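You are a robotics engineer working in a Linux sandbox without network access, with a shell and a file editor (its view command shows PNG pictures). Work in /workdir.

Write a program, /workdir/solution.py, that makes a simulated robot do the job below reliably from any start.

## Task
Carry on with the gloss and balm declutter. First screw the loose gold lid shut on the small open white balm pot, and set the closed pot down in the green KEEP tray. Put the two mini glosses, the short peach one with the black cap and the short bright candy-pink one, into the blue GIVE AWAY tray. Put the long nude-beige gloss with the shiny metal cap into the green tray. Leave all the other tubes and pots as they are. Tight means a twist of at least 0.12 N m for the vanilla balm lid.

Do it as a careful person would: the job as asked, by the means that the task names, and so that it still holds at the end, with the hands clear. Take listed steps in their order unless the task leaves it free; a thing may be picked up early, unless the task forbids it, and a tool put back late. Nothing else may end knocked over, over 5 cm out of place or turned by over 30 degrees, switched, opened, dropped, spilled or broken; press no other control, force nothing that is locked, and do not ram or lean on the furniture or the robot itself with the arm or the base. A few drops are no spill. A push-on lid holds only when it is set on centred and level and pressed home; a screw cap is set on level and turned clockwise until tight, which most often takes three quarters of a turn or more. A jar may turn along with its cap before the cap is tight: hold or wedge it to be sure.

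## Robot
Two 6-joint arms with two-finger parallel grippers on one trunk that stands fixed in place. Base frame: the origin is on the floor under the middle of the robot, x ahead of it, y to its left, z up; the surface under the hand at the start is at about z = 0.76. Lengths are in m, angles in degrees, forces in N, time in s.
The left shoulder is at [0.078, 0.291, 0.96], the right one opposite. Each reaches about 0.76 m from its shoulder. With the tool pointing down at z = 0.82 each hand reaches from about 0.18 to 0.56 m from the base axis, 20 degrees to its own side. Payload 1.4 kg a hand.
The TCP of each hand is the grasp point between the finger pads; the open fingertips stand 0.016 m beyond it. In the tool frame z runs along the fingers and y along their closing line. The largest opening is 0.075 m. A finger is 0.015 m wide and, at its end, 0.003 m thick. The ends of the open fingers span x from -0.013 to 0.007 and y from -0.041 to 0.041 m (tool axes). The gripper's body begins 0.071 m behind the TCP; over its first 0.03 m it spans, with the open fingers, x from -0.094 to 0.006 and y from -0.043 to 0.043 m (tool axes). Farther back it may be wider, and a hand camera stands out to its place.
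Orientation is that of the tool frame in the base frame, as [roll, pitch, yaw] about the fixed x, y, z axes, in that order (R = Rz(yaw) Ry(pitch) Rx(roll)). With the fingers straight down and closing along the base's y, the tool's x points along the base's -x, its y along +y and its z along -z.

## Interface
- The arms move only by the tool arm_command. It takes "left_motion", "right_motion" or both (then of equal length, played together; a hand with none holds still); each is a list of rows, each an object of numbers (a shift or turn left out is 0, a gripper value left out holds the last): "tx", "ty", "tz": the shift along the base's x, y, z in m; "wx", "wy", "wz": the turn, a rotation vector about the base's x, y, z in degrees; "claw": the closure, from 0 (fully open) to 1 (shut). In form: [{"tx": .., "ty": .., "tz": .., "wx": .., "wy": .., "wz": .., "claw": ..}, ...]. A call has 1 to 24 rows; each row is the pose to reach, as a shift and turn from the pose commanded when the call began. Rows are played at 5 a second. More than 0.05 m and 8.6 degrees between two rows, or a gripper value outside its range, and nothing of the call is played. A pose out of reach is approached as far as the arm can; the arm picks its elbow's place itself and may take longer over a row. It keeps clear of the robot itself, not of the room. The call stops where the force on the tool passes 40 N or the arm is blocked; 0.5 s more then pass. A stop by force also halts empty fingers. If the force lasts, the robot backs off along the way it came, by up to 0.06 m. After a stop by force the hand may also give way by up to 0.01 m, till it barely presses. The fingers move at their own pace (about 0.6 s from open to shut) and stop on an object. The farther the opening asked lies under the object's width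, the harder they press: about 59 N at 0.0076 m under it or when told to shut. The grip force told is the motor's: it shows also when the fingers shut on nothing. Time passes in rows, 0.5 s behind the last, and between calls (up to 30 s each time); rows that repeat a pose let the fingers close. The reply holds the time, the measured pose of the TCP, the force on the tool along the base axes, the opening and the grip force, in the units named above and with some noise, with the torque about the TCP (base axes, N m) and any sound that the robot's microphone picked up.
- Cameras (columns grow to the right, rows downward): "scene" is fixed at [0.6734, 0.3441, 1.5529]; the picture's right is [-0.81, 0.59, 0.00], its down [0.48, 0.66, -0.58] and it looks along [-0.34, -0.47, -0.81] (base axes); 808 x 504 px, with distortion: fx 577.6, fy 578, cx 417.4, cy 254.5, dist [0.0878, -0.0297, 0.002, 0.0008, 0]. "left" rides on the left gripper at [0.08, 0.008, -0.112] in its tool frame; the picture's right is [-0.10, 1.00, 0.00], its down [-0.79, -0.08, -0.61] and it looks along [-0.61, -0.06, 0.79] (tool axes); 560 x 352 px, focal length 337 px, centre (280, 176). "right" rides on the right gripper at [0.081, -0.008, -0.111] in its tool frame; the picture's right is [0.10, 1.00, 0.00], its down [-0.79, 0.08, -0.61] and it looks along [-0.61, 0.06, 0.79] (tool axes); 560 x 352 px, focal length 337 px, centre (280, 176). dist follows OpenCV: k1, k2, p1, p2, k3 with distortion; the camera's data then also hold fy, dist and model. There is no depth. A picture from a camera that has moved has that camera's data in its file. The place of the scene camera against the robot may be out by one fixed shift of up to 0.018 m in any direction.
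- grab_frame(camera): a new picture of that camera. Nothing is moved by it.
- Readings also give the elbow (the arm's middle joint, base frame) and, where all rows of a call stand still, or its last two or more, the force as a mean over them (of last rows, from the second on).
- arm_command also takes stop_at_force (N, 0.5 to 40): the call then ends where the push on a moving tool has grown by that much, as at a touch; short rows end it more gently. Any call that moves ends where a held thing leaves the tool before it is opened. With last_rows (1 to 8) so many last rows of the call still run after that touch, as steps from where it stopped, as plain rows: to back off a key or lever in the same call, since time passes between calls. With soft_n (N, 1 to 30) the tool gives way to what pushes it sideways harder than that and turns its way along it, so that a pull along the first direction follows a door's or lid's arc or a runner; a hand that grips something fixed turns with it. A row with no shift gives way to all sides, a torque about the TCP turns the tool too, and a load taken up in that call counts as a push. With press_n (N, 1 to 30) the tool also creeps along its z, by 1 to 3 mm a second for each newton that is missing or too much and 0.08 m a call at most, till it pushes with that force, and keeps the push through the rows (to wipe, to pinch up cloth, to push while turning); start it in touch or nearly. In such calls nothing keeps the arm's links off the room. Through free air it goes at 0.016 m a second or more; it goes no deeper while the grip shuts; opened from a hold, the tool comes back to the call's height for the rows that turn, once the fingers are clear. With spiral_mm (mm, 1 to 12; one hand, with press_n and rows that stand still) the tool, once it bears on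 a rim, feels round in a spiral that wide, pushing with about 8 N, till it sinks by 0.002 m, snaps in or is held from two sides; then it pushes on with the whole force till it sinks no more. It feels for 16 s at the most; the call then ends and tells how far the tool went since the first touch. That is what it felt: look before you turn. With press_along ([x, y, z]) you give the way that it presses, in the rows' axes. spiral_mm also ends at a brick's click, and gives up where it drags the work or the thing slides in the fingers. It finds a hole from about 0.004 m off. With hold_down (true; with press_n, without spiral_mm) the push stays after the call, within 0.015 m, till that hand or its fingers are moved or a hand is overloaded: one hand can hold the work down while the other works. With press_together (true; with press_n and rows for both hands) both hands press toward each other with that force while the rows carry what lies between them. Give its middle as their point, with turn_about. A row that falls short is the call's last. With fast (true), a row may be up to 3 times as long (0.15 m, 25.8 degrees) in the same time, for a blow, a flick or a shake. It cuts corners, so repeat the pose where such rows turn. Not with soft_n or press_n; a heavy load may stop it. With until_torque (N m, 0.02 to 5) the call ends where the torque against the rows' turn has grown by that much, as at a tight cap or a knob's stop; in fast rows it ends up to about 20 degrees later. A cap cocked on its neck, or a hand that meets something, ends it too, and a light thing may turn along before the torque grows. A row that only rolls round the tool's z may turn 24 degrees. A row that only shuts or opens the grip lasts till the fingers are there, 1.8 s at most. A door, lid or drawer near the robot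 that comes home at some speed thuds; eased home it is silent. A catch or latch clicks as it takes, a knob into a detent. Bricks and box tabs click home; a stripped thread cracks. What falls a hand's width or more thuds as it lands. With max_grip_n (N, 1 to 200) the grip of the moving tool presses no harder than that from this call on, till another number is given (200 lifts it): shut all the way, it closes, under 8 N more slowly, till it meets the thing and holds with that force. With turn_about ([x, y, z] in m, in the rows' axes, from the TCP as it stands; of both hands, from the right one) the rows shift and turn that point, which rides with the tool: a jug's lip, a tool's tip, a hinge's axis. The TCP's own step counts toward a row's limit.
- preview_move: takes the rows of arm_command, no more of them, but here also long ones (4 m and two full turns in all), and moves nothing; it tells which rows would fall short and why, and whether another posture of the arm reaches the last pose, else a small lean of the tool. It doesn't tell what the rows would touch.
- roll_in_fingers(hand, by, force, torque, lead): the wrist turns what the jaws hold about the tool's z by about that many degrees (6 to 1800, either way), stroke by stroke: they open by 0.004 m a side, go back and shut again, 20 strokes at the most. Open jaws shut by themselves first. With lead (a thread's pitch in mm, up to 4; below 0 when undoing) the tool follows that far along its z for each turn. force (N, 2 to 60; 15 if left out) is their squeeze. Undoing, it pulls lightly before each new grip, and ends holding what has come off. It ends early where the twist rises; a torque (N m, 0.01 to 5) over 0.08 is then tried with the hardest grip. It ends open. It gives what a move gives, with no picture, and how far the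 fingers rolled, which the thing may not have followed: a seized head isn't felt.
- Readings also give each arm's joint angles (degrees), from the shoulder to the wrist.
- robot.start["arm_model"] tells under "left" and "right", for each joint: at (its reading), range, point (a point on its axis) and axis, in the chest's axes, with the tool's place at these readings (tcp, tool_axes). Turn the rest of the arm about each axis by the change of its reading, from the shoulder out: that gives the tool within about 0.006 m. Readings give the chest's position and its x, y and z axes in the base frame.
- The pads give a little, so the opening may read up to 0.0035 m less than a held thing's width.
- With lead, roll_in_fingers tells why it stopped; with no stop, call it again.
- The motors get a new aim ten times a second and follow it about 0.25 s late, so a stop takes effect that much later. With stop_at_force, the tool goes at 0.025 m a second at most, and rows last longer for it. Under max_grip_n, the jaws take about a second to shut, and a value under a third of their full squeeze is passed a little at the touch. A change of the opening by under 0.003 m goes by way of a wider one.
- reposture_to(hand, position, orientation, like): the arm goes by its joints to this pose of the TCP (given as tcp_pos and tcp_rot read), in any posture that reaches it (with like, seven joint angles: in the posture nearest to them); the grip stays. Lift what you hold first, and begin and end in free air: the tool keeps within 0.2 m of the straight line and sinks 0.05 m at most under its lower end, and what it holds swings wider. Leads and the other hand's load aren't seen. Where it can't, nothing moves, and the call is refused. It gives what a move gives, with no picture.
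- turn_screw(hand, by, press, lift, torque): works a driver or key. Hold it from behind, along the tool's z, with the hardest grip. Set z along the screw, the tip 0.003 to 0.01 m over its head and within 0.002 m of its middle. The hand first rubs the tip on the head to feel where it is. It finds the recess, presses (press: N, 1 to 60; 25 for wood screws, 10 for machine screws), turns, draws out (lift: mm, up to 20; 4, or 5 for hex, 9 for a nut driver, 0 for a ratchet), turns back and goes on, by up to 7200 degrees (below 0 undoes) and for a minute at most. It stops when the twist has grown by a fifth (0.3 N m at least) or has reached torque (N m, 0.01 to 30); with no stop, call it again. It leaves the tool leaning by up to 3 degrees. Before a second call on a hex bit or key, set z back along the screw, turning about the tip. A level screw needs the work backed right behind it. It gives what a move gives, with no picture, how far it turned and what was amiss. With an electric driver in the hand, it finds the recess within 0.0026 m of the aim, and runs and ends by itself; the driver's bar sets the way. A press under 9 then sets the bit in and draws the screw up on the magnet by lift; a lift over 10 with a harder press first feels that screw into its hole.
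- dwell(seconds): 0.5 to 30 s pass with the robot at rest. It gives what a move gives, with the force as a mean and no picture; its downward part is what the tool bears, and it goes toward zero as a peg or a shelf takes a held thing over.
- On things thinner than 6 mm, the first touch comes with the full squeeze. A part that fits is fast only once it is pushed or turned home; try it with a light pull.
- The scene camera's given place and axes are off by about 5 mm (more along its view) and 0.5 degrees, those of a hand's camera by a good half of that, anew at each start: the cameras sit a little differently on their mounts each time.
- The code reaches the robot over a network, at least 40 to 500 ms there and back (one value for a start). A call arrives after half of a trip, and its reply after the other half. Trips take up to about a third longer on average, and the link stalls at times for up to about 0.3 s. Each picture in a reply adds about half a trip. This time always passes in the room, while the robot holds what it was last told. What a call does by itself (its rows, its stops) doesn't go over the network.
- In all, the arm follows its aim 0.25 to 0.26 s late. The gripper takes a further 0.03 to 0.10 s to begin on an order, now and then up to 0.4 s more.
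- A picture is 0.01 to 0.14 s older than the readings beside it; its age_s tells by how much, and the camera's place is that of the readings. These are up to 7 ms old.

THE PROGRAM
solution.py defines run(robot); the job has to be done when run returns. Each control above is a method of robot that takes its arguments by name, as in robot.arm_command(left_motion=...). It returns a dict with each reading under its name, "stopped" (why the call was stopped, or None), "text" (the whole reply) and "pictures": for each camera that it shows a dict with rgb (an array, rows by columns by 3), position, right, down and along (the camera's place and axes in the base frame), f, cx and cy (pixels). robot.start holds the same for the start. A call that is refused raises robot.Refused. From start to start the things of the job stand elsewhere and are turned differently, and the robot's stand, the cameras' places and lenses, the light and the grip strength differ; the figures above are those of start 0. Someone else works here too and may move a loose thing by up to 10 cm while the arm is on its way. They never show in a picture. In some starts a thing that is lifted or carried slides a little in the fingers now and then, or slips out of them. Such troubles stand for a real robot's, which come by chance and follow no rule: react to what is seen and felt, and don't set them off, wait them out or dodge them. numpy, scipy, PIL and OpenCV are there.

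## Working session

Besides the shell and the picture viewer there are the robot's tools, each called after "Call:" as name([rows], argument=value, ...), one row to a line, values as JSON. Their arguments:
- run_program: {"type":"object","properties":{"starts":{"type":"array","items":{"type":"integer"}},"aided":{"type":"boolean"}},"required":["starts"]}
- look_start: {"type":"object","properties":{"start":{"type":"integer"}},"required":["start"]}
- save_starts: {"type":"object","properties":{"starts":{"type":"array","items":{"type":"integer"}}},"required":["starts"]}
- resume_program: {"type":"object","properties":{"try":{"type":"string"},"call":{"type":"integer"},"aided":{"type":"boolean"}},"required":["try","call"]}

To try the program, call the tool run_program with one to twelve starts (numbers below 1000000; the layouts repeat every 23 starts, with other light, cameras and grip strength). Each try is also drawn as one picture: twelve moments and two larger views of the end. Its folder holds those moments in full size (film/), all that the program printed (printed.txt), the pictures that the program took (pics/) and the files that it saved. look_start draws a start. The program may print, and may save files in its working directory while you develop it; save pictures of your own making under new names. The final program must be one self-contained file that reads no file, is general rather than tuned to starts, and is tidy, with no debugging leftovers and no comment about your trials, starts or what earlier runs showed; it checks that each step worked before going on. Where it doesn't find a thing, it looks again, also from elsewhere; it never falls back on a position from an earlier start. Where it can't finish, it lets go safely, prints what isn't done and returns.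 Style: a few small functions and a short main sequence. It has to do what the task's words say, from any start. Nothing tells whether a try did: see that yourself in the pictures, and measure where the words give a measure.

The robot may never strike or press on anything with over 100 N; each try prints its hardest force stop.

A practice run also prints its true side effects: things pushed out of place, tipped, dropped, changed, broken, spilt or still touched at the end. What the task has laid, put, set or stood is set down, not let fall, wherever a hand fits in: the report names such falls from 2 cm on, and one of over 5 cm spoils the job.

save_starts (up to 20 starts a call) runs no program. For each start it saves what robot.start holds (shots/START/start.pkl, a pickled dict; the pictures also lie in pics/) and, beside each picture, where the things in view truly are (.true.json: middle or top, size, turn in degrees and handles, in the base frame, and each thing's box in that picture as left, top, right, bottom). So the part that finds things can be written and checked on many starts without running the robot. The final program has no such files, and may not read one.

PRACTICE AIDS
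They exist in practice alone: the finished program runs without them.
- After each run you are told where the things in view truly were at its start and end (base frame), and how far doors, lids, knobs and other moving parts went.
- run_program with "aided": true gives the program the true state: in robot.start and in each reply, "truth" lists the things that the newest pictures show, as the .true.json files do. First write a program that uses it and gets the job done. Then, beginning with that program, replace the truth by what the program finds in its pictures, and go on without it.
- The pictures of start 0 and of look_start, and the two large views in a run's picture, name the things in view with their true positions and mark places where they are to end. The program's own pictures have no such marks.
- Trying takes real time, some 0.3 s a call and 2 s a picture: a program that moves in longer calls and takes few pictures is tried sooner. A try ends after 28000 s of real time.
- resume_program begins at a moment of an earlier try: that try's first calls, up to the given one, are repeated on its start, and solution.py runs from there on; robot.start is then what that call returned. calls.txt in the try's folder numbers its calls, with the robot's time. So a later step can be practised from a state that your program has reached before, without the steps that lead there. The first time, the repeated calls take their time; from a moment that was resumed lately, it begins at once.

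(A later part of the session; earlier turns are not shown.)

```bash
cd /workdir; ls; wc -l src/*.py; cat build.sh; cat src/00_head.py src/10_arm.py
```

```text
build.sh
exp
pics
runs
shots
solution.py
src
start0
tmp
tools_montage.py
   79 src/00_head.py
  242 src/10_arm.py
   91 src/20_view.py
  106 src/30_calib.py
  142 src/40_things.py
  223 src/50_handling.py
   89 src/60_lid.py
   42 src/70_main.py
 1014 total
#!/bin/bash
# usage: build.sh [experiment main]
cd /workdir; cat src/[0-9]*.py > solution.py
cp solution.py tmp/core.py
if [ -n "$1" ]; then cat exp/dev.py "$1" >> solution.py; fi
"""Gloss and balm declutter.

Each arm first measures its own errors from the wood grain that its hand camera sees.
Every thing is then found by colour and shape, looked at from close by, gripped with the
fingertips and carried low over the table. Lengths are in m and angles in degrees.
"""
from contextlib import suppress
from dataclasses import dataclass
from functools import cached_property
from itertools import chain, combinations, product
from typing import NamedTuple

import cv2
import numpy as np
from scipy.ndimage import map_coordinates
from scipy.optimize import least_squares, minimize
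from scipy.spatial.transform import Rotation

TABLE = 0.76
UP = np.array([0.0, 0.0, 1.0])


class Setback(Exception):
    """A step did not work and may be tried again."""


# ---------------------------------------------------------------- geometry

def turn(vector):
    return cv2.Rodrigues(np.radians(np.asarray(vector, float)))[0]


def pose(position, rotation=np.eye(3)):
    result = np.eye(4)
    result[:3, :3], result[:3, 3] = rotation, position
    return result


def gap(goal, start):
    """Shift and turn, in base axes, that lead from one pose to another."""
    spin = Rotation.from_matrix(goal[:3, :3] @ start[:3, :3].T).as_rotvec(degrees=True)
    return np.r_[goal[:3, 3] - start[:3, 3], spin]


def moved(start, shift, spin=(0, 0, 0)):
    return pose(start[:3, 3] + shift, turn(spin) @ start[:3, :3])


def lifted(start, z):
    return moved(start, UP * (z - start[2, 3]))


def transform(matrix, points):
    """Apply a pose, a homography or a camera matrix to rows of points."""
    result = points @ matrix[:, :-1].T + matrix[:, -1]
    return result[..., :-1] / result[..., -1:]


def hand(position, yaw, lean, roll=0.0):
    """Pose of fingertips that point down, leaning out towards the heading yaw."""
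    return pose(position, turn(UP * yaw) @ turn([roll, 0, 0]) @ turn([0, 180 - lean, 0]))


def heading(vector):
    return np.degrees(np.arctan2(vector[1], vector[0]))


def nearest(angle, target, period):
    return target + (angle - target + period / 2) % period - period / 2


def apart(first, second):
    return np.linalg.norm(first[:2, 3] - second[:2, 3])


def along(angle):
    return np.array([np.cos(np.radians(angle)), np.sin(np.radians(angle)), 0.0])


# ---------------------------------------------------------------- arms

OPENING = 0.075
TIP = pose([0.003, 0, 0.016])
JOINTS = [0, 1, 3, 4, 5, 6]
CRUISE = TABLE + 0.045
LEAST_ELBOW = 26  # a straighter arm sways
MARGIN = np.array([2, 2, 3.5, 1.5, 2, 2])
STIFFNESS = np.radians([80, 80, 80, 10, 10, 10])
DEAD_BAND = np.array([0.17, 0.7, 0.45, 0.3, 0.3, 0.28])
SHOULDER_LAG = 9.4  # with more, the arm counts as blocked
BACKLASH = np.array([0.14, 0.02, 0.02, 0.02, 0.08, 0.05])
# Spread of the errors: joint zeros, sag under weight, base height and tilt, camera mount.
ERROR_SPREAD = np.r_[0.01, 1, 1, 2, 2, 2, 0.01, 1, 1, 3, 3, 0.01, 0.003, 0.5, 0.5, [0.003] * 3, [0.4] * 3]


class Arm:
    """One arm, steered by the true pose of the point between its fingertips."""

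    def __init__(self, robot, side):
        model = robot.start["arm_model"][side]
        chest = pose(robot.start["chest position"], np.transpose(robot.start["chest axes"]))
        self.robot, self.side = robot, side
        self.sign = 1 if side == "left" else -1
        self.zero = np.array(model["at"])[JOINTS]
        self.limits = np.array(model["range"])[JOINTS].T
        self.limits[0, 2] = LEAST_ELBOW
        self.pivots = transform(chest, np.array(model["point"])[JOINTS])
        self.axes = np.array(model["axis"])[JOINTS] @ chest[:3, :3].T
        self.home = chest @ pose(model["tcp"], Rotation.from_matrix(np.transpose(model["tool_axes"])).as_matrix())
        self.error = np.zeros(len(ERROR_SPREAD))
        self.q, self.aim, self.slack = self.zero, self.zero, np.zeros(6)
        self.load, self.origin, self.parked, self.woods = None, None, False, []
        self.habit = 0  # the yaw that the hand prefers, from the arm's own bearing
        self.read(robot.start)

    def read(self, reply):
        q = np.array(reply[self.side + "_joint angles"])[JOINTS]
        angles = Rotation.from_euler("xyz", reply[self.side + "_tcp_rot"], degrees=True)
        self.tcp = pose(reply[self.side + "_tcp_pos"], angles.as_matrix())
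        self.slack = np.clip(self.slack + q - self.q, -BACKLASH, BACKLASH)
        self.q, self.reply, self.width = q, reply, reply[self.side + "_width"]

    def chain(self, q):
        """Pose of the TCP as the motors read it, and the fingertips' motion per degree."""
        frame, pivots, axes = np.eye(4), [], []
        for pivot, axis, angle in zip(self.pivots, self.axes, q - self.zero):
            pivots.append(transform(frame, pivot))
            axes.append(frame[:3, :3] @ axis)
            rotation = turn(axis * angle)
            frame = frame @ pose(pivot - rotation @ pivot, rotation)
        tcp = frame @ self.home
        levers = np.cross(axes, (tcp @ TIP)[:3, 3] - np.array(pivots))
        return tcp, np.vstack([np.radians(levers.T), np.transpose(axes)])

    def true_angles(self, q):
        """Joint angles with the errors of their zeros and the sag under the hand's weight."""
        tcp, jacobian = self.chain(q)
        centre = tcp[:3, :3] @ [-0.045, 0, -0.14]
        weight = np.degrees(jacobian[2]) + np.cross(jacobian[3:].T, centre)[:, 2]
        return q + self.error[:6] + self.error[6:12] * weight

    def correction(self, q, slack):
        """Transform from where the hand is read to where it truly is."""
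        tilt = turn([*self.error[13:15], 0])
        base = pose(self.pivots[0] - tilt @ self.pivots[0] + UP * self.error[12], tilt)
        return base @ self.chain(self.true_angles(q) - slack)[0] @ np.linalg.inv(self.chain(q)[0])

    def tip(self):
        return self.correction(self.q, self.slack) @ self.tcp @ TIP

    def solve(self, goal, q, margin=1.0):
        """Joint angles that bring the fingertips to a pose, or None if it is out of reach."""
        rounding = np.linalg.inv(self.chain(self.q)[0]) @ self.tcp
        low, high = self.limits[0] + margin * MARGIN, self.limits[1] - margin * MARGIN
        for _ in range(20):
            tcp, jacobian = self.chain(q)
            miss = gap(goal, self.correction(q, self.slack) @ tcp @ rounding @ TIP)
            if np.abs(miss[:3]).max() < 5e-5 and np.abs(miss[3:]).max() < 0.02:
                return q
            step = np.linalg.lstsq(jacobian, miss, rcond=None)[0]
            q = np.clip(q + step / max(1, np.abs(step).max() / 25), low, high)
        return None

    def effort(self, goal):
        """How awkward it is to come to a pose from above, by the hand's tilt and twist and the elbow's straightness."""
        q = self.solve(lifted(goal, max(goal[2, 3], CRUISE)), self.zero, margin=2)
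        if q is None:
            return np.inf
        tilt, twist = np.degrees(np.arccos(-goal[2, 2].clip(-1, 1))), abs(q[5] - self.sign * self.habit)
        return tilt + 2 * max(0, tilt - 32) + 0.8 * max(0, 56 - q[2]) + 2 * max(0, 45 - q[2]) + 0.06 * twist

    def bearing(self, place):
        return heading(place[:2, 3] - self.pivots[0, :2])

    def distance(self, place):
        return apart(place, pose(self.pivots[0]))

    def send(self, aims, opening=None, **options):
        """Command a row for each set of joint angles."""
        start = self.chain(self.aim)[0]
        rows = [dict(zip(["tx", "ty", "tz", "wx", "wy", "wz"], gap(self.chain(aim)[0], start).tolist())) for aim in aims]
        if opening is not None:
            rows = [dict(row, claw=float(np.clip(1 - opening / OPENING, 0, 1))) for row in rows]
        try:
            self.read(self.robot.arm_command(**{self.side + "_motion": rows}, **options))
        except self.robot.Refused as refusal:
            raise Setback(refusal) from refusal
        self.aim, self.parked = aims[-1], False
        trouble = self.reply["stopped"] or next((key for key in self.reply if "out of reach" in key), None)
        if trouble:
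            self.relax()
            raise Setback(trouble)

    def relax(self):
        """Make the commanded pose the measured one."""
        self.aim = self.q
        with suppress(self.robot.Refused):
            self.read(self.robot.reposture_to(hand=self.side, position=self.reply[self.side + "_tcp_pos"],
                                              orientation=self.reply[self.side + "_tcp_rot"],
                                              like=self.reply[self.side + "_joint angles"]))

    def follow(self, path, **options):
        """Run through joint angles, leading each joint by its friction."""
        start, previous, lead, aims = self.q, self.q, self.aim - self.q, []
        for q, rest in zip(path, np.abs(path[-1] - np.array([self.q] + path[:-1]))):
            wanted = np.where(q > previous, DEAD_BAND, -DEAD_BAND)
            if np.abs(path[-1] - start).max() < 2:
                wanted = np.where((lead / wanted > 1) & (lead / wanted < 2), lead, wanted)
            lead = lead + np.clip(wanted - lead, -0.35, 0.35) * (np.maximum(rest, np.abs(path[-1] - start)) > 0.04)
            aims.append(q + lead)
            previous = q
        self.send(aims, **options)

    def posture(self, tip):
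        """Place, yaw, lean and roll of the fingertips, with the yaw on the wrist's own side."""
        yaw, roll, pitch = Rotation.from_matrix(tip[:3, :3] @ turn([0, 180, 0])).as_euler("ZXY", degrees=True)
        return np.r_[tip[:3, 3], nearest(yaw, self.bearing(tip), 360), -pitch, roll]

    def move(self, goal, step=0.025, **options):
        """Go straight to a pose, easing in and out."""
        start, end, q = self.posture(self.tip()), self.posture(goal), self.solve(goal, self.zero)
        if q is None:
            raise Setback("a pose is out of reach")
        rows = max(np.linalg.norm((end - start)[:3]) / step, (np.abs(q - self.q) / [4, 3, 4, 4.5, 4.5, 4.5]).max(),
                   np.linalg.norm(gap(goal, self.tip())[3:]) / 4.5)
        legs = int(rows / 22) + 1
        count = max(6, int(rows / legs) + 3)
        path = [self.q]
        for share in np.add.outer(range(legs), 0.5 - 0.5 * np.cos(np.pi * np.arange(1, count + 1) / count)).flat:
            x, y, z, *angles = start + (end - start) * share / legs
            path.append(self.solve(hand([x, y, z], *angles), path[-1], margin=0.5))
            if path[-1] is None:
                raise Setback("the way is out of reach")
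        for leg in range(legs):
            self.follow(path[1 + leg * count:1 + (leg + 1) * count], **options)

    def settle(self, goal, sideways=0.0007, upright=0.0012):
        """Creep to a pose against the joints' friction, mostly with the wrist; tell if it got near."""
        def there():
            miss = gap(goal, self.tip())
            return np.linalg.norm(miss[:2]) < sideways and abs(miss[2]) < upright

        weights = 1 / np.array([0.0002, 0.0002, 0.0005, 0.7, 0.7, 0.7])
        for gain in np.geomspace(1, 0.5, 16):
            if there():
                self.rest()
            if there():
                return True
            jacobian = self.chain(self.q)[1]
            system = np.vstack([jacobian * weights[:, None], np.diag([10, 20, 8, 2.5, 2.5, 2.5])])
            step = np.linalg.lstsq(system, np.r_[gap(goal, self.tip()) * weights, np.zeros(6)], rcond=None)[0]
            step *= gain * (np.linalg.norm(jacobian[:3] * step, axis=0) > 0.0002)
            step += np.sign(step) * np.maximum(0, 0.55 * gain * DEAD_BAND - np.sign(step) * (self.aim - self.q))
            self.send([self.aim + step * share for share in (0.3, 0.7, 1, 1)])
        return np.linalg.norm(gap(goal, self.tip())[:3]) < 0.003

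    def twist(self, angle, force, pull):
        """Turn the grip about the upright while pressing down; tell the torque that it meets in the end."""
        def press(q):
            lags = -np.degrees(self.chain(self.true_angles(q))[1][2]) / STIFFNESS
            return lags * min(force, SHOULDER_LAG / lags[1])

        shares = [0.2, 0.4, 0.6, 0.8, 1, 1]
        self.send([self.aim + (self.q + press(self.q) - self.aim) * share for share in shares])
        start, path = self.tip(), [self.q]
        for share in np.linspace(0, 1, 24)[1:]:
            path.append(self.solve(moved(start, pull * min(1, 3 * share), UP * angle * share), path[-1], margin=0.5))
            if path[-1] is None:
                self.relax()
                raise Setback("the turn is out of reach")
        leads = np.clip(np.diff(path, axis=0) / 0.1, -1, 1) * DEAD_BAND * [1, 0, 1, 1, 1, 1]
        self.send([q + lead + press(q) for q, lead in zip(path[1:], leads)])
        torque = -np.sign(angle) * self.reply[self.side + "_torque"][2]
        self.send([self.aim + (self.q - self.aim) * share for share in shares])
        return torque

    def rise(self):
        if self.tip()[2, 3] < CRUISE - 0.008:
            self.move(lifted(self.tip(), CRUISE), step=0.008)

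    def cruise(self, goal, **options):
        """Go to a pose well above the table, drawing the hand in on the way if need be."""
        self.rise()
        try:
            self.move(goal, **options)
        except Setback as setback:
            if "way is out of reach" not in str(setback):
                raise
            bearing = self.bearing((self.tip() + goal) / 2)
            self.move(lifted(hand(self.pivots[0] + 0.42 * along(bearing), bearing, 15), goal[2, 3]), **options)
            self.move(goal)

    def travel(self, goal, **options):
        """Go to any pose, by way of the cruising height unless it is close by."""
        far = apart(goal, self.tip()) > 0.012 or np.linalg.norm(gap(goal, self.tip())[3:]) > 15
        if far:
            self.cruise(lifted(goal, max(goal[2, 3], CRUISE)), **options)
        if not far or goal[2, 3] < CRUISE - 0.002:
            self.move(goal, step=0.008, **options)

    def park(self):
        if not self.parked:
            self.cruise(hand([0.24, self.sign * 0.40, TABLE + 0.19], 0, 0))
        self.parked = True

    def grip(self, opening, **options):
        self.send([self.aim] * 5, opening, **options)

    def rest(self):
        """Wait till the hand no longer sways."""
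        for _ in range(6):
            before = self.tcp
            self.read(self.robot.dwell(seconds=0.5))
            if np.linalg.norm((self.tcp - before)[:3, 3]) < 0.0004:
                return

    def look(self):
        self.rest()
        return View(self.robot.grab_frame(camera=self.side)["pictures"][self.side], self)
```

```bash
cd /workdir; cat src/50_handling.py src/60_lid.py src/70_main.py
```

```text
# ---------------------------------------------------------------- handling things

LEANS = range(0, 41, 4)
TRAY_FLOOR = pose(UP * 0.004)
FINGER_ROOM = disc(0.012, 0)
CLOSE_BY = 0.37  # up to here an arm can press with its whole force


class Desk:
    """The two arms, and where each thing was last seen."""

    def __init__(self, robot):
        self.robot, self.places, self.views = robot, {}, []
        self.arms = [Arm(robot, "left"), Arm(robot, "right")]

    def take(self, arm):
        """Clear the table for one arm."""
        for other in self.arms:
            if other is not arm:
                other.park()
        return arm

    def survey(self):
        """Pictures of the whole table, taken anew after any setback."""
        if not self.views:
            for arm in self.arms:
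                views = sweep(self.take(arm))
                if not arm.error.any():
                    calibrate(arm, views)
                self.views += views
        return self.views

    def find(self, thing):
        """Roughly where a thing is."""
        if thing not in self.places:
            place = detect(self.survey(), thing)
            if place is None:
                self.take(None)
                place = detect([View(self.robot.grab_frame(camera="scene")["pictures"]["scene"])], thing)
            self.note(thing, place)
        return self.places[thing]

    def note(self, thing, place):
        if place is None:
            self.places.pop(thing, None)
            raise Setback(f"the {thing.name} is not to be seen")
        inside = thing.width and any(lies_in(self.places[tray], place) for tray in (KEEP, GIVE) if tray in self.places)
        self.places[thing] = lifted(place, TABLE + (TRAY_FLOOR[2, 3] if inside else 0))

    def watch(self, arm, thing, aim, tolerance):
        """Follow a thing with the hand till it lies where the hand was aimed."""
        for _ in range(5):
            place = self.find(thing)
            self.take(arm).travel(aim(place), opening=OPENING if arm.load is None else None)
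            view = arm.look()
            self.note(thing, detect([view], thing, place))
            if apart(place, self.places[thing]) < tolerance:
                return view
        raise Setback(f"the {thing.name} does not keep its place")

    def inspect(self, arm, thing):
        """Look at a thing and its surroundings from above."""
        return self.watch(arm, thing, lambda place: overhead(arm, place), 0.035)

    def nearest_arm(self, *things):
        return min(self.arms, key=lambda arm: max(arm.distance(self.find(thing)) for thing in things))


def overhead(arm, place):
    return min((hand(place[:3, 3], arm.bearing(place) + arm.habit, lean) @ pose([0.04, 0, -0.13]) for lean in range(-8, 33, 8)),
               key=arm.effort)


def grip_pose(thing, place, yaw, lean, roll):
    """Pose of the fingertips round a thing, just clear of what it lies on."""
    if thing.turns:
        yaw = nearest(heading(place[:3, 0]) + thing.yaw, yaw, 180)
    height = 0.0025 + 0.003 * np.sin(np.radians(lean)) + 0.015 * np.sin(np.radians(abs(roll)))
    return hand(place[:3, 3] + UP * height - along(yaw) * (0.002 if thing.yaw else 0), yaw, lean, roll)


def best_grip(arm, thing, place, leans, view=None):
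    """Effort, and yaw, lean and roll, of the easiest grip; with a picture, one with room for the fingers."""
    bearing, options = arm.bearing(place), []
    yaws = bearing + np.arange(-90, 91, 15)
    if thing.turns:
        yaws = {nearest(heading(place[:3, 0]) + thing.yaw, bearing + side, 180) for side in (-40, 40)}
    for yaw, lean, roll in product(yaws, leans, range(-12, 13, 4) if thing is NUDE else [0]):
        effort = arm.effort(grip_pose(thing, place, yaw, lean, roll))
        if view:
            effort += sum(40 * clutter(view, moved(place, along(yaw + side) * (thing.width / 2 + 0.012)), FINGER_ROOM)
                          for side in (-90, 90))
        options.append((effort, (yaw, lean, roll)))
    return min(options)


def end_leans(thing, lean):
    """A tube that is held by its ends may roll on the way; all else must stay level."""
    return LEANS if thing.yaw else [lean]


def plan(arm, thing, start, end, view=None):
    """Effort and grip with which an arm can carry a thing from one place to another."""
    options = []
    for lean in LEANS:
        effort, grip = best_grip(arm, thing, start, [lean], view)
        if np.isfinite(effort):
            effort += best_grip(arm, thing, end, end_leans(thing, lean))[0]
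        options.append((effort, grip))
    return min(options)


def end_pose(arm, thing, place, grip):
    """Pose of the fingertips that stands a held thing in a place."""
    return grip_pose(thing, place, *best_grip(arm, thing, place, end_leans(thing, grip[1]))[1])


def close_jaws(arm, thing, goal):
    """Creep the last bit round a thing and grip it."""
    arm.move(goal, step=0.003)
    if not arm.settle(goal, 0.001):
        raise Setback(f"the fingers do not get round the {thing.name}")
    arm.grip(0)
    if not -0.0042 < arm.width - thing.width < 0.0015:
        raise Setback(f"the fingers missed the {thing.name}")
    arm.origin = arm.tip()


def pick(desk, arm, thing, grip):
    def aim(height):
        return lambda place: moved(grip_pose(thing, place, *grip), UP * height)

    desk.watch(arm, thing, aim(0.04), 0.012)
    desk.watch(arm, thing, aim(0.024), 0.005)
    goal = aim(0)(desk.places[thing])
    above = goal @ pose([0, 0, -0.009])
    arm.move(above, step=0.004, opening=thing.width + 0.018)
    arm.settle(above, 0.0012, 0.002)
    close_jaws(arm, thing, goal)
    arm.load = transform(np.linalg.inv(arm.tip()) @ desk.places[thing], 1.1 * np.vstack([part.corners for part in thing.parts]))
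    arm.rise()


def let_go(arm):
    arm.load = arm.origin = None
    arm.grip(arm.width + 0.016)


def set_down(arm, goal):
    """Lower what is held till it stands, let go and come away."""
    above = moved(goal, UP * 0.009)
    arm.travel(above)
    arm.settle(above, 0.002, 0.002)
    arm.move(goal, step=0.003)
    let_go(arm)
    arm.rise()


def room_map(views):
    """How far round each cell of the map most pictures show the bare table."""
    def flat(view, image):
        return cv2.warpPerspective(image, view.plane(TABLE) @ MAP, MAP_SIZE, flags=cv2.WARP_INVERSE_MAP)

    bare = sum(flat(view, view.share("wood") - 0.6 * view.clear) for view in views) > 0
    return cv2.distanceTransform(cv2.medianBlur(np.uint8(bare), 5), cv2.DIST_L2, 5) * MAP[0, 0]


def free_spot(desk, thing, arm, carrier):
    """A bare place on the table, as near to an arm as the carrier can bring a thing."""
    def cost(spot):
        column, row = np.int32(transform(np.linalg.inv(MAP), spot[:2, 3]))
        spare = room[row, column] - thing.halo.max()
        return (50 * max(0, 0.02 - spare) + 6 * max(0, 0.045 - spare) + 20 * max(0, carrier.distance(spot) - 0.5)
                + 8 * max(0, arm.distance(spot) - CLOSE_BY) + 3 * max(0, 0.33 - arm.distance(spot)) + apart(spot, place))

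    place, room = desk.find(thing), room_map(desk.survey())
    spot = min((pose([x, y, TABLE], place[:3, :3]) for x in np.arange(0.3, 0.56, 0.01) for y in np.arange(-0.3, 0.301, 0.01)), key=cost)
    desk.take(carrier).travel(overhead(carrier, spot), opening=OPENING)
    if clutter(carrier.look(), spot, disc(thing.halo.max() + 0.015, 0)) > 0.2:
        raise Setback("the chosen spot is no longer free")
    return spot


def bring_near(desk, thing, arm):
    """Carry a thing to, or towards, a place where an arm has room to work on it."""
    carrier = min(desk.arms, key=lambda other: best_grip(other, thing, desk.find(thing), LEANS)[0] + 25 * (other is not arm))
    spot = free_spot(desk, thing, arm, carrier)
    view = desk.inspect(carrier, thing)
    effort, grip = plan(carrier, thing, desk.places[thing], spot, view)
    if not np.isfinite(effort):
        raise Setback(f"the {thing.name} is out of reach")
    pick(desk, carrier, thing, grip)
    set_down(carrier, end_pose(carrier, thing, spot, grip))
    desk.note(thing, spot)


def slot_in(view, tray, place, thing):
    """The emptier of a thing's two places in a tray, in the tray's axes."""
    slot = TRAY_FLOOR @ pose([*thing.slot, 0])
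    outline = slab(np.ptp(thing.halo[:, 0]), max(0.04, np.ptp(thing.halo[:, 1])), 0)
    return min(slot, HALF_TURN @ slot, key=lambda slot: clutter(view, place @ slot, outline, tray.parts[0].colours))


def stow(desk, thing, tray):
    """Bring a thing one carry nearer to its tray; tell whether it already lies in there."""
    arm = desk.nearest_arm(tray)
    view = desk.inspect(arm, tray)
    if detect([view], thing, desk.places.get(thing), desk.places[tray]) is not None:
        return True
    slot = slot_in(view, tray, desk.places[tray], thing)
    arm = min(desk.arms, key=lambda arm: plan(arm, thing, desk.find(thing), desk.places[tray] @ slot)[0])
    view = desk.inspect(arm, thing)
    effort, grip = plan(arm, thing, desk.places[thing], desk.places[tray] @ slot, view)
    if not np.isfinite(effort):
        bring_near(desk, thing, desk.nearest_arm(tray))
        return False
    pick(desk, arm, thing, grip)
    desk.watch(arm, tray, lambda place: lifted(end_pose(arm, thing, place @ slot, grip), CRUISE), 0.015)
    set_down(arm, end_pose(arm, thing, desk.places[tray] @ slot, grip))
    desk.note(thing, desk.places[tray] @ slot)
    return False


# ---------------------------------------------------------------- the lid

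# Angle and pressing force of the strokes: four run the lid down, the short ones tighten it.
STROKES = [(90, 22)] * 4 + [(40, 35)] * 5
TIGHT = 0.15  # N m, with a margin
SHUT = 0.0112  # the lid's lower edge is higher till it is screwed down


def round_lid(arm, pot, height, yaw):
    return hand(pot[:3, 3] + UP * height, arm.bearing(pot) + yaw, 8)


def lay_lid(desk, arm):
    """Carry the lid over to the pot and let it go on the neck."""
    def over(place, height):
        return end_pose(arm, LID, moved(place, UP * height), grip)

    view, expected = desk.inspect(arm, LID), desk.find(POT)
    grip = plan(arm, LID, desk.places[LID], expected, view)[1]
    pick(desk, arm, LID, grip)
    desk.watch(arm, POT, lambda place: over(place, 0.037) @ pose([-0.018, 0, 0]), 0.006)
    pot = desk.places[POT]
    if apart(pot, expected) > 0.04:
        raise Setback("the pot has been moved")
    arm.move(over(pot, 0.021), step=0.004)
    arm.settle(over(pot, 0.021))
    arm.move(over(pot, 0.015), step=0.003)
    del desk.places[LID], desk.places[POT]
    desk.note(CLOSED, pot)
    let_go(arm)
    arm.rise()


def seat_lid(arm, pot):
    """Squeeze lid and pot together from two sides, which sets the lid level and centred."""
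    arm.travel(round_lid(arm, pot, 0.024, -45))
    for yaw in (-45, 45):
        goal = round_lid(arm, pot, 0.005, yaw)
        arm.move(goal, step=0.004)
        arm.settle(goal, 0.002, 0.0015)
        arm.grip(0)
        arm.grip(LID.width + 0.016)


def lid_height(view, pot):
    """Height of the lid's lower edge over the table."""
    gold, body = (np.cumsum(score, axis=1) for score in (2 * view.share("gold") - view.clear, view.score(SHINY)))

    def loss(x):
        return -sum(covered(sums, view.project(disc(0.0195, low, x[2] + 0.009) + pot[:3, 3] + [*x[:2], 0]))
                    for sums, low in [(gold, x[2]), (body, 0)])

    options = {"initial_simplex": 0.012 * UP + 0.002 * (np.eye(4, 3) - 0.3), "xatol": 5e-5, "fatol": np.inf}
    return minimize(loss, np.zeros(3), method="Nelder-Mead", options=options).x[2]


def stroke(desk, arm, angle, force, spot):
    """Turn the lid clockwise, pressing the pot to the table; tell the torque and how high the lid stood."""
    arm.move(round_lid(arm, desk.places[CLOSED], 0.0155, angle / 2), step=0.004)
    view = arm.look()
    desk.note(CLOSED, detect([view], CLOSED, desk.places[CLOSED]))
    close_jaws(arm, LID, round_lid(arm, desk.places[CLOSED], 0.0155, angle / 2))
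    torque = arm.twist(-angle, force, np.clip(gap(spot, desk.places[CLOSED])[:3], -0.012, 0.012))
    desk.note(CLOSED, pose(arm.tip()[:3, 3]))
    let_go(arm)
    return torque, lid_height(view, desk.places[CLOSED])


def close_pot(desk):
    """Bring the pot one step nearer to being shut; tell whether its lid is tight."""
    if CLOSED not in desk.places:
        desk.find(POT)
        arm = desk.nearest_arm(LID)
        bring_near(desk, POT, arm)
        if arm.distance(desk.places[POT]) > CLOSE_BY + 0.03:
            return False
        lay_lid(desk, arm)
    arm = desk.take(desk.nearest_arm(CLOSED))
    seat_lid(arm, desk.places[CLOSED])
    firm = 0
    for angle, force in STROKES:
        torque, height = stroke(desk, arm, angle, force)
        firm += force == STROKES[-1][1] and torque > TIGHT and 0.006 < height < SHUT
        if firm == 2:
            break
    arm.rise()
    return firm == 2


# ---------------------------------------------------------------- the job

ATTEMPTS = 8
STOWING = [(CLOSED, KEEP), (PEACH, GIVE), (PINK, GIVE), (NUDE, KEEP)]


def recover(desk):
    """Put back what a hand still holds, come clear of the table, and look from another side next."""
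    desk.views = []
    for arm in desk.arms:
        arm.habit = {0: 35, 35: -35, -35: 0}[arm.habit]
        if arm.origin is not None and arm.width > 0.005:
            with suppress(Setback):
                set_down(arm, arm.origin)
        if not arm.parked:
            with suppress(Setback):
                let_go(arm)
                arm.rise()


def achieve(step, desk, *things):
    """Repeat a step till it finds its work done."""
    for _ in range(ATTEMPTS):
        try:
            if step(desk, *things):
                return True
        except Setback as setback:
            print("Trying again:", setback)
            recover(desk)
    return False


def run(robot):
    desk = Desk(robot)
    if not achieve(close_pot, desk):
        print("Not done: the lid is not tight on the balm pot.")
    stowed = [job for job in STOWING if achieve(stow, desk, *job)]
    for thing, tray in STOWING:
        if (thing, tray) not in stowed or not achieve(stow, desk, thing, tray):
            print(f"Not done: the {thing.name} is not in the {tray.name}.")
    with suppress(Setback):
        desk.take(None)
```

```bash
cd /workdir; cat src/20_view.py src/30_calib.py src/40_things.py
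```

```text
# ---------------------------------------------------------------- pictures

FINGER = np.array([[x, y, z] for z, xs, ys in [(0.017, (-0.005, 0.007), (0, 0.0045)), (-0.06, (-0.06, 0.008), (-0.001, 0.026))]
                   for x in xs for y in ys])
# Middle and spread of each colour's tones: logs of red over green, green over blue and brightness.
COLOURS = {"wood": ([0.0, 0.0, -0.1], [0.10, 0.07, 0.45]),
           "black": ([-0.42, -0.22, -1.0], [0.07, 0.06, 0.38]),
           "white": ([-0.44, -0.19, 0.9], [0.05, 0.05, 0.40]),
           "cream": ([-0.44, -0.06, 1.15], [0.04, 0.04, 0.20]),
           "gold": ([-0.30, 0.16, 0.75], [0.07, 0.11, 0.35]),
           "beige": ([-0.255, -0.19, 0.8], [0.045, 0.035, 0.28]),
           "pearl": ([-0.33, -0.11, 0.8], [0.03, 0.025, 0.25]),
           "candy": ([0.11, -0.45, 0.55], [0.08, 0.06, 0.40]),
           "mauve": ([-0.13, -0.35, 0.3], [0.06, 0.05, 0.35]),
           "green": ([-0.60, -0.13, 0.75], [0.055, 0.045, 0.55]),
           "blue": ([-0.60, -0.35, 0.65], [0.06, 0.055, 0.60])}


class View:
    """A picture without distortion, and the camera's true place."""

    def __init__(self, picture, arm=None):
        self.lens = np.array([[picture["f"], 0, picture["cx"] - 0.5],
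                              [0, picture.get("fy", picture["f"]), picture["cy"] - 0.5], [0, 0, 1]])
        self.rgb = picture["rgb"].astype(np.float32)
        if picture.get("dist") is not None:
            self.rgb = cv2.undistort(self.rgb, self.lens, np.array(picture["dist"], float))
        axes = Rotation.from_matrix(np.transpose([picture["right"], picture["down"], picture["along"]]))
        self.given, self.arm = pose(picture["position"], axes.as_matrix()), arm
        logs = np.log(cv2.GaussianBlur(self.rgb, (0, 0), 0.8) + 4)
        self.raw_tones = np.dstack([logs[..., 0] - logs[..., 1], logs[..., 1] - logs[..., 2], logs.mean(2)])
        self.woods = arm.woods if arm else []
        self.woods.append(np.median(self.raw_tones[(self.raw_tones[..., 0] > 0.3) & (self.raw_tones[..., 2] < 4.9)], axis=0))
        if arm:
            self.q, self.slack, self.tcp, self.width, self.load = arm.q, arm.slack, arm.tcp, arm.width, arm.load
        self.update()

    def update(self):
        """Place the camera by the arm's present calibration."""
        self.camera = self.given
        if self.arm:
            correction = self.arm.correction(self.q, self.slack)
            self.camera = correction @ self.given @ pose(self.arm.error[15:18], turn(self.arm.error[18:]))
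            self.tool = correction @ self.tcp
        self.matrix = self.lens @ np.linalg.inv(self.camera)[:3]

    def project(self, points):
        return transform(self.matrix, points)

    def plane(self, z):
        """Homography from x and y at a height to pixels."""
        return np.c_[self.matrix[:, :2], self.matrix[:, 2] * z + self.matrix[:, 3]]

    def ground(self, pixels, z=TABLE):
        return transform(np.linalg.inv(self.plane(z)), pixels)

    @cached_property
    def tones(self):
        """The pixels' tones against those that the wood has in this camera."""
        return self.raw_tones - np.median(self.woods, axis=0)

    def wood(self):
        return (np.abs(self.tones) < [0.27, 0.22, 0.55]).all(2)

    @cached_property
    def clear(self):
        """Pixels that the gripper and its load do not cover."""
        mask = np.ones(self.rgb.shape[:2], np.float32)
        if self.arm:
            bodies = [(FINGER + [0, self.width / 2, 0]) * [1, side, 1] for side in (1, -1)]
            for corners in bodies + ([] if self.load is None else [transform(TIP, self.load)]):
                cv2.fillConvexPoly(mask, cv2.convexHull(np.int32(self.project(transform(self.tool, corners)))), 0)
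            mask[285:] = 0
        return mask

    @cached_property
    def odds(self):
        odds = {name: (1 + np.sum(((self.tones - np.float32(middle)) / np.float32(spread)) ** 2, axis=2) / 8) ** -6
                for name, (middle, spread) in COLOURS.items()}
        total = sum(odds.values()) + 0.003
        return {name: self.clear * value / total for name, value in odds.items()}

    def share(self, colours):
        """How surely each pixel has one of some colours."""
        return sum(self.odds[name] for name in colours.split())

    def score(self, colours):
        """1 for some colours, 0 for glare and for what is covered, -1 for all else."""
        return self.share(colours) + self.share(colours + " white cream").clip(max=self.clear) - self.clear


# ---------------------------------------------------------------- calibration

MAP = np.array([[0.001, 0, 0.15], [0, 0.001, -0.55], [0, 0, 1]])
MAP_SIZE = (700, 1100)
JITTER = np.array([0.0004, 0.0004, 0.0002, 0.04, 0.04, 0.07])
FINGER_ENDS = np.array([[0.006, -0.039, 0.016], [0.006, 0.039, 0.016]])
# Ahead, sideways, height of the fingertips, yaw from the arm's own bearing, lean.
SURVEY = [(0.31, 0.24, 0.19, 0, 0), (0.38, 0.08, 0.16, 15, 0), (0.44, 0.26, 0.13, -45, 8),
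          (0.52, 0.20, 0.13, 0, 20), (0.58, 0.12, 0.07, -10, 33), (0.52, 0.04, 0.07, 35, 22),
          (0.47, 0.10, 0.08, 80, 3), (0.50, 0.14, 0.06, 10, 12), (0.47, 0.05, 0.07, -50, 10)]


def grain_map(view):
    """The wood grain as seen from straight above, and where it is seen."""
    def flat(image):
        return cv2.warpPerspective(image, warp, MAP_SIZE, flags=cv2.INTER_LINEAR | cv2.WARP_INVERSE_MAP)

    def mean(radius):
        return cv2.GaussianBlur(grey * seen, (0, 0), radius) / (cv2.GaussianBlur(seen, (0, 0), radius) + 1e-6)

    warp = view.plane(TABLE) @ MAP
    grey = flat(cv2.GaussianBlur(np.log(view.rgb.sum(2) + 10), (0, 0), 0.7))
    cells = np.moveaxis(np.indices(MAP_SIZE[::-1])[::-1], 0, 2)
    near = np.linalg.norm(transform(MAP, cells) - view.camera[:2, 3], axis=2) < 1.5 * (view.camera[2, 3] - TABLE)
    near &= cells @ warp[2, :2] + warp[2, 2] > 0
    seen = np.float32(near & (flat(cv2.erode(np.float32(view.wood()), np.ones((7, 7)))) > 0.99))
    return np.clip((mean(0.9) - mean(4)) * seen, -0.05, 0.05), seen, warp


def match_grain(first, second, half, reach):
    """Rows of a pixel in each of two pictures that show one spot, and a 2 x 2 weight."""
    edge, matches = half + reach, []
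    shared = cv2.blur(first[1], (2 * half,) * 2) * cv2.blur(second[1], (2 * half,) * 2)
    for y, x in np.argwhere(shared[edge:-edge:half, edge:-edge:half] > 0.55) * half + edge:
        scores = cv2.matchTemplate(second[0][y - edge:y + edge + 1, x - edge:x + edge + 1],
                                   first[0][y - half:y + half + 1, x - half:x + half + 1], cv2.TM_CCORR_NORMED)
        _, best, _, (i, j) = cv2.minMaxLoc(scores)
        if best < 0.5 or not (0 < i < 2 * reach and 0 < j < 2 * reach):
            continue
        peak = scores[j - 1:j + 2, i - 1:i + 2].astype(float)
        skew = (peak[0, 2] + peak[2, 0] - peak[0, 0] - peak[2, 2]) / 4
        curve = np.array([[2 * best - peak[1, 0] - peak[1, 2], skew], [skew, 2 * best - peak[0, 1] - peak[2, 1]]])
        if np.linalg.eigvalsh(curve)[0] > 0.003:
            fine = np.linalg.solve(curve, [peak[1, 2] - peak[1, 0], peak[2, 1] - peak[0, 1]]) / 2
            matches.append(np.r_[transform(first[2], np.array([x, y])),
                                 transform(second[2], fine + [x + i - reach, y + j - reach]),
                                 np.linalg.cholesky(curve / (1.05 - best)).T.ravel()])
    return np.reshape(matches, (-1, 8))


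def finger_pixels(views):
    """Where the ends of the open fingers stand out against the wood."""
    redness, ends = np.array([view.rgb[..., 0] - view.rgb[..., 1] for view in views]), []
    woods = np.array([view.wood() for view in views])
    for x, y in np.int32(views[0].project(transform(views[0].tool, FINGER_ENDS))):
        clearest = np.argsort(-woods[:, y - 32:y + 25, x - 30:x + 30].sum((1, 2)))[:5]
        window = np.median(redness[clearest, y - 32:y + 40, x - 45:x + 45], axis=0)
        finger, wood = np.percentile(window, [3, 65])
        cover = np.clip(2 * (wood - window) / (wood - finger) - 0.5, 0, 1)
        _, labels, stats, _ = cv2.connectedComponentsWithStats(np.uint8(cover > 0.7))
        cover *= cv2.dilate(np.uint8(labels == 1 + stats[1:, cv2.CC_STAT_AREA].argmax()), np.ones((5, 5)))
        top = np.interp(3.0, np.maximum.accumulate(cover.sum(1)), np.arange(len(cover)))
        rows = np.exp(-0.5 * (np.arange(len(cover)) - top - 2) ** 2) @ cover
        ends.append([x - 45 + rows @ np.arange(len(rows)) / rows.sum(), y - 32 + top])
    return np.array(ends)


def calibrate(arm, views):
    """Fit the arm's errors so that all pictures agree on the grain and on the fingers."""
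    def misfit(scaled):
        error, jitters = np.split(scaled, [len(ERROR_SPREAD)])
        if not np.array_equal(arm.error, error * ERROR_SPREAD):
            arm.error = error * ERROR_SPREAD
            for view in views:
                view.update()
        cameras = np.array([moved(view.camera, jitter[:3], jitter[3:])
                            for view, jitter in zip(views, jitters.reshape(-1, 6) * JITTER)])[owners]
        directions = np.einsum("nkij,nkj->nki", cameras[..., :3, :3], rays)
        spots = cameras[..., :2, 3] + directions[..., :2] * (TABLE - cameras[..., 2:3, 3]) / directions[..., 2:]
        grain = np.einsum("nij,nj->ni", weights, spots[:, 0] - spots[:, 1]).ravel() * 1000 / tolerance
        fingers = np.mean([view.project(transform(view.tool, FINGER_ENDS)) for view in views], axis=0) - ends
        return np.r_[np.sign(grain) * np.sqrt(np.log1p(grain ** 2)), fingers.ravel() / 0.3, scaled]

    ends, scaled = finger_pixels(views), np.zeros(len(ERROR_SPREAD) + 6 * len(views))
    for half, reach, tolerance in [(26, 20, 2.0), (20, 8, 0.5), (14, 3, 0.2)]:
        maps = [grain_map(view) for view in views]
        found = {pair: match_grain(maps[pair[0]], maps[pair[1]], half, reach)
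                 for pair in combinations(range(len(views)), 2)}
        owners = np.repeat(list(found), [len(rows) for rows in found.values()], axis=0)
        matches = np.vstack(list(found.values()))
        rays = np.dstack([matches[:, :4].reshape(-1, 2, 2), np.ones((len(matches), 2))]) @ np.linalg.inv(views[0].lens).T
        weights = matches[:, 4:].reshape(-1, 2, 2)
        scaled = least_squares(misfit, scaled, ftol=1e-3, max_nfev=15, x_scale=30.0).x
        misfit(scaled)


def sweep(arm):
    """Pictures of the table from many sides."""
    views = []
    for x, y, z, yaw, lean in SURVEY:
        place = pose([x, arm.sign * y, TABLE + z])
        arm.cruise(hand(place[:3, 3], arm.bearing(place) + arm.sign * yaw, lean), opening=OPENING)
        views.append(arm.look())
    return views


# ---------------------------------------------------------------- finding things

HALF_TURN = pose([0, 0, 0], turn(UP * 180))
RING = np.array([along(angle) for angle in range(0, 360, 10)])


def disc(radius, *heights):
    return np.vstack([RING * radius + UP * height for height in heights])


def rod(radius, *ends):
    return np.vstack([RING[::2, [2, 0, 1]] * radius + [end, 0, 0.007] for end in ends])


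def slab(length, width, height):
    return RING * 0.012 + np.sign(RING + 1e-6) * [length / 2 - 0.012, width / 2 - 0.012, 0] + UP * height


class Part(NamedTuple):
    """A convex body, with the least shares of it that must have its colours and be in view."""
    colours: str
    corners: np.ndarray
    filled: float = 0.55
    seen: float = 0.7


@dataclass(eq=False)
class Thing:
    name: str
    parts: list
    halo: np.ndarray  # a wider outline, into which the first part's colours do not run on
    turns: tuple = ()  # headings to try against that of a patch; none for what is round
    width: float = 0.0  # between the jaws
    yaw: float = 0.0  # of the hand against the thing's length
    slot: tuple = (0, 0)  # its place in a tray


POT_BODY = np.vstack([disc(0.019, 0, 0.009), disc(0.0175, 0.017)])
TRAY_BODY = np.vstack([slab(0.160, 0.105, 0), slab(0.170, 0.115, 0.028)])
SHINY = "gold white cream pearl"
LID = Thing("lid", [Part("gold", disc(0.0195, 0, 0.009), 0.2), Part(SHINY, disc(0.0195, 0, 0.009), 0.6)],
            disc(0.028, 0, 0.009), width=0.039)
POT = Thing("open pot", [Part("cream white", POT_BODY, seen=0.35), Part("cream", disc(0.009, 0.016), 0.33, 0)],
            disc(0.027, 0, 0.017), width=0.038)
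CLOSED = Thing("closed pot", [Part("gold", disc(0.0195, 0.0105, 0.0195), 0.2), Part(SHINY, disc(0.0192, 0, 0.0195))],
               disc(0.028, 0, 0.0195), width=0.039, slot=(0.036, 0.017))
PEACH = Thing("peach mini gloss", [Part("beige", rod(0.005, -0.029, -0.008)), Part("black", rod(0.0068, -0.005, 0.031), 0.33)],
              rod(0.006, -0.043, 0.033), (0, 180), 0.062, 90, (0.012, 0.018))
PINK = Thing("pink mini gloss", [Part("candy", rod(0.0058, -0.028, 0.028))],
             rod(0.006, -0.042, 0.042), (0,), 0.060, 90, (0.012, 0.018))
NUDE = Thing("nude gloss", [Part("beige", rod(0.005, -0.052, -0.001), seen=0.85),
                            Part("white blue black green", rod(0.006, 0.004, 0.055), 0.33, 0.3)],
             rod(0.006, -0.066, 0.055), (0, 180), 0.014, 0, (0, 0.020))
KEEP = Thing("green tray", [Part("green", TRAY_BODY, 0.45, 0.15)], slab(0.21, 0.155, 0.014), (0, 60, 120))
GIVE = Thing("blue tray", [Part("blue", TRAY_BODY, 0.45, 0.15)], slab(0.21, 0.155, 0.014), (0, 60, 120))


def covered(sums, pixels):
    """Sum of a score over the convex hull of some pixels, from its sums along the rows."""
    start = cv2.convexHull(np.float32(pixels))[:, 0].astype(float)
    edge = np.roll(start, 1, axis=0) - start
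    top, bottom = np.clip([start[:, 1].min(), start[:, 1].max()], 0, len(sums) - 1)
    rows = top + (bottom - top) * (np.arange(48) + 0.5) / 48
    share = (rows[:, None] - start[:, 1]) / (edge[:, 1] + 1e-9)
    columns, hit = start[:, 0] + share * edge[:, 0], (share >= 0) & (share <= 1)
    sides = columns.min(1, where=hit, initial=1e4), columns.max(1, where=hit, initial=-1e4)
    left, right = (map_coordinates(sums, [rows, side - 0.5], order=1, mode="nearest") for side in sides)
    return (right - left).mean() * (bottom - top)


def area(view, place, corners, image=None):
    """Pixels that an outline takes up, or the sum of an image over them."""
    pixels = np.float32(view.project(transform(place, corners)))
    return 1e-6 + (cv2.contourArea(cv2.convexHull(pixels)) if image is None else covered(np.cumsum(image, axis=1), pixels))


def clutter(view, place, corners, colour="wood"):
    """The share of an outline that is not seen to be bare."""
    return 1 - area(view, place, corners, view.share(colour)) / area(view, place, corners)


def align(view, outlines, place, turning, step):
    """Shift a level pose till its outlines cover the most of their scores."""
    def shifted(x):
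        return moved(place, [x[0] * step, x[1] * step, 0], UP * x[2] * 8 if turning else (0, 0, 0))

    def loss(x):
        return -sum(covered(sums, view.project(transform(shifted(x), corners))) for sums, corners in outlines)

    count = 3 if turning else 2
    options = {"initial_simplex": np.eye(count + 1, count) - 0.3, "xatol": 0.015, "fatol": np.inf, "maxfev": 150}
    result = minimize(loss, np.zeros(count), method="Nelder-Mead", options=options)
    return -result.fun, shifted(result.x)


def resembles(view, thing, place, strictness=1.0):
    """Whether enough of a thing is in view there, has its colours and ends where it should."""
    for part in thing.parts:
        whole, seen, filled = (area(view, place, part.corners, image) for image in (None, view.clear, view.share(part.colours)))
        if seen < part.seen * whole or filled < strictness * part.filled * seen - 0.1 * (whole - seen) - 1:
            return False
    colours, corners = thing.parts[0][:2]
    spilt, around = (area(view, place, thing.halo, image) - area(view, place, corners, image)
                     for image in (view.share(colours), view.clear))
    return spilt < 0.25 * around + 1


def guesses(view, thing, floor):
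    """Poses suggested by the patches of a thing's first colours that are about its size."""
    colours, corners = thing.parts[0][:2]
    middle, size = (corners.min(0) + corners.max(0)) / 2, np.ptp(corners[:, 0])
    patches = cv2.morphologyEx(np.uint8(view.share(colours) > 0.5), cv2.MORPH_OPEN, np.ones((3, 3)))
    _, labels, stats, _ = cv2.connectedComponentsWithStats(cv2.morphologyEx(patches, cv2.MORPH_CLOSE, np.ones((7, 7))))
    for label in 1 + np.argsort(-stats[1:, cv2.CC_STAT_AREA])[:25]:
        points = view.ground(np.argwhere(labels == label)[:, ::-1], floor + middle[2])
        centre, (spreads, axes) = points.mean(0), np.linalg.eigh(np.cov(points.T))
        if 0.12 < centre[0] < 0.8 and abs(centre[1]) < 0.52 and 0.35 < np.sqrt(12 * spreads[1]) / size < 1.8:
            for angle in np.add(thing.turns, heading(axes[:, 1])) if thing.turns else [0]:
                yield pose([*centre, floor], turn(UP * angle)) @ pose([-middle[0], 0, 0])


def lies_in(tray, place):
    return (np.abs((np.linalg.inv(tray) @ place)[:2, 3]) < [0.078, 0.05]).all()


def detect(views, thing, expected=None, tray=None):
    """The pose of a thing where it shows best in some pictures, or None. A tray dulls its colours."""
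    best_score, best = 0, None
    for view in views:
        outlines = [(np.cumsum(view.score(part.colours), axis=1), part.corners) for part in thing.parts]
        starts = [] if expected is None else [expected, expected @ HALF_TURN][:1 + (180 in thing.turns)]
        for count, guess in enumerate(chain(starts, guesses(view, thing, TABLE if expected is None else expected[2, 3]))):
            score, place = align(view, outlines, guess, thing.turns, np.ptp(thing.halo[:, 1]) / 12 + 0.002)
            score *= 1.03 if count < len(starts) else 1
            if score > best_score and (resembles(view, thing, place) if tray is None else
                                       lies_in(tray, place) and resembles(view, thing, place, 0.5)):
                best_score, best = score, place
    if best is not None and expected is not None and 180 not in thing.turns and best[:3, 0] @ expected[:3, 0] < 0:
        best = best @ HALF_TURN
    return best
```

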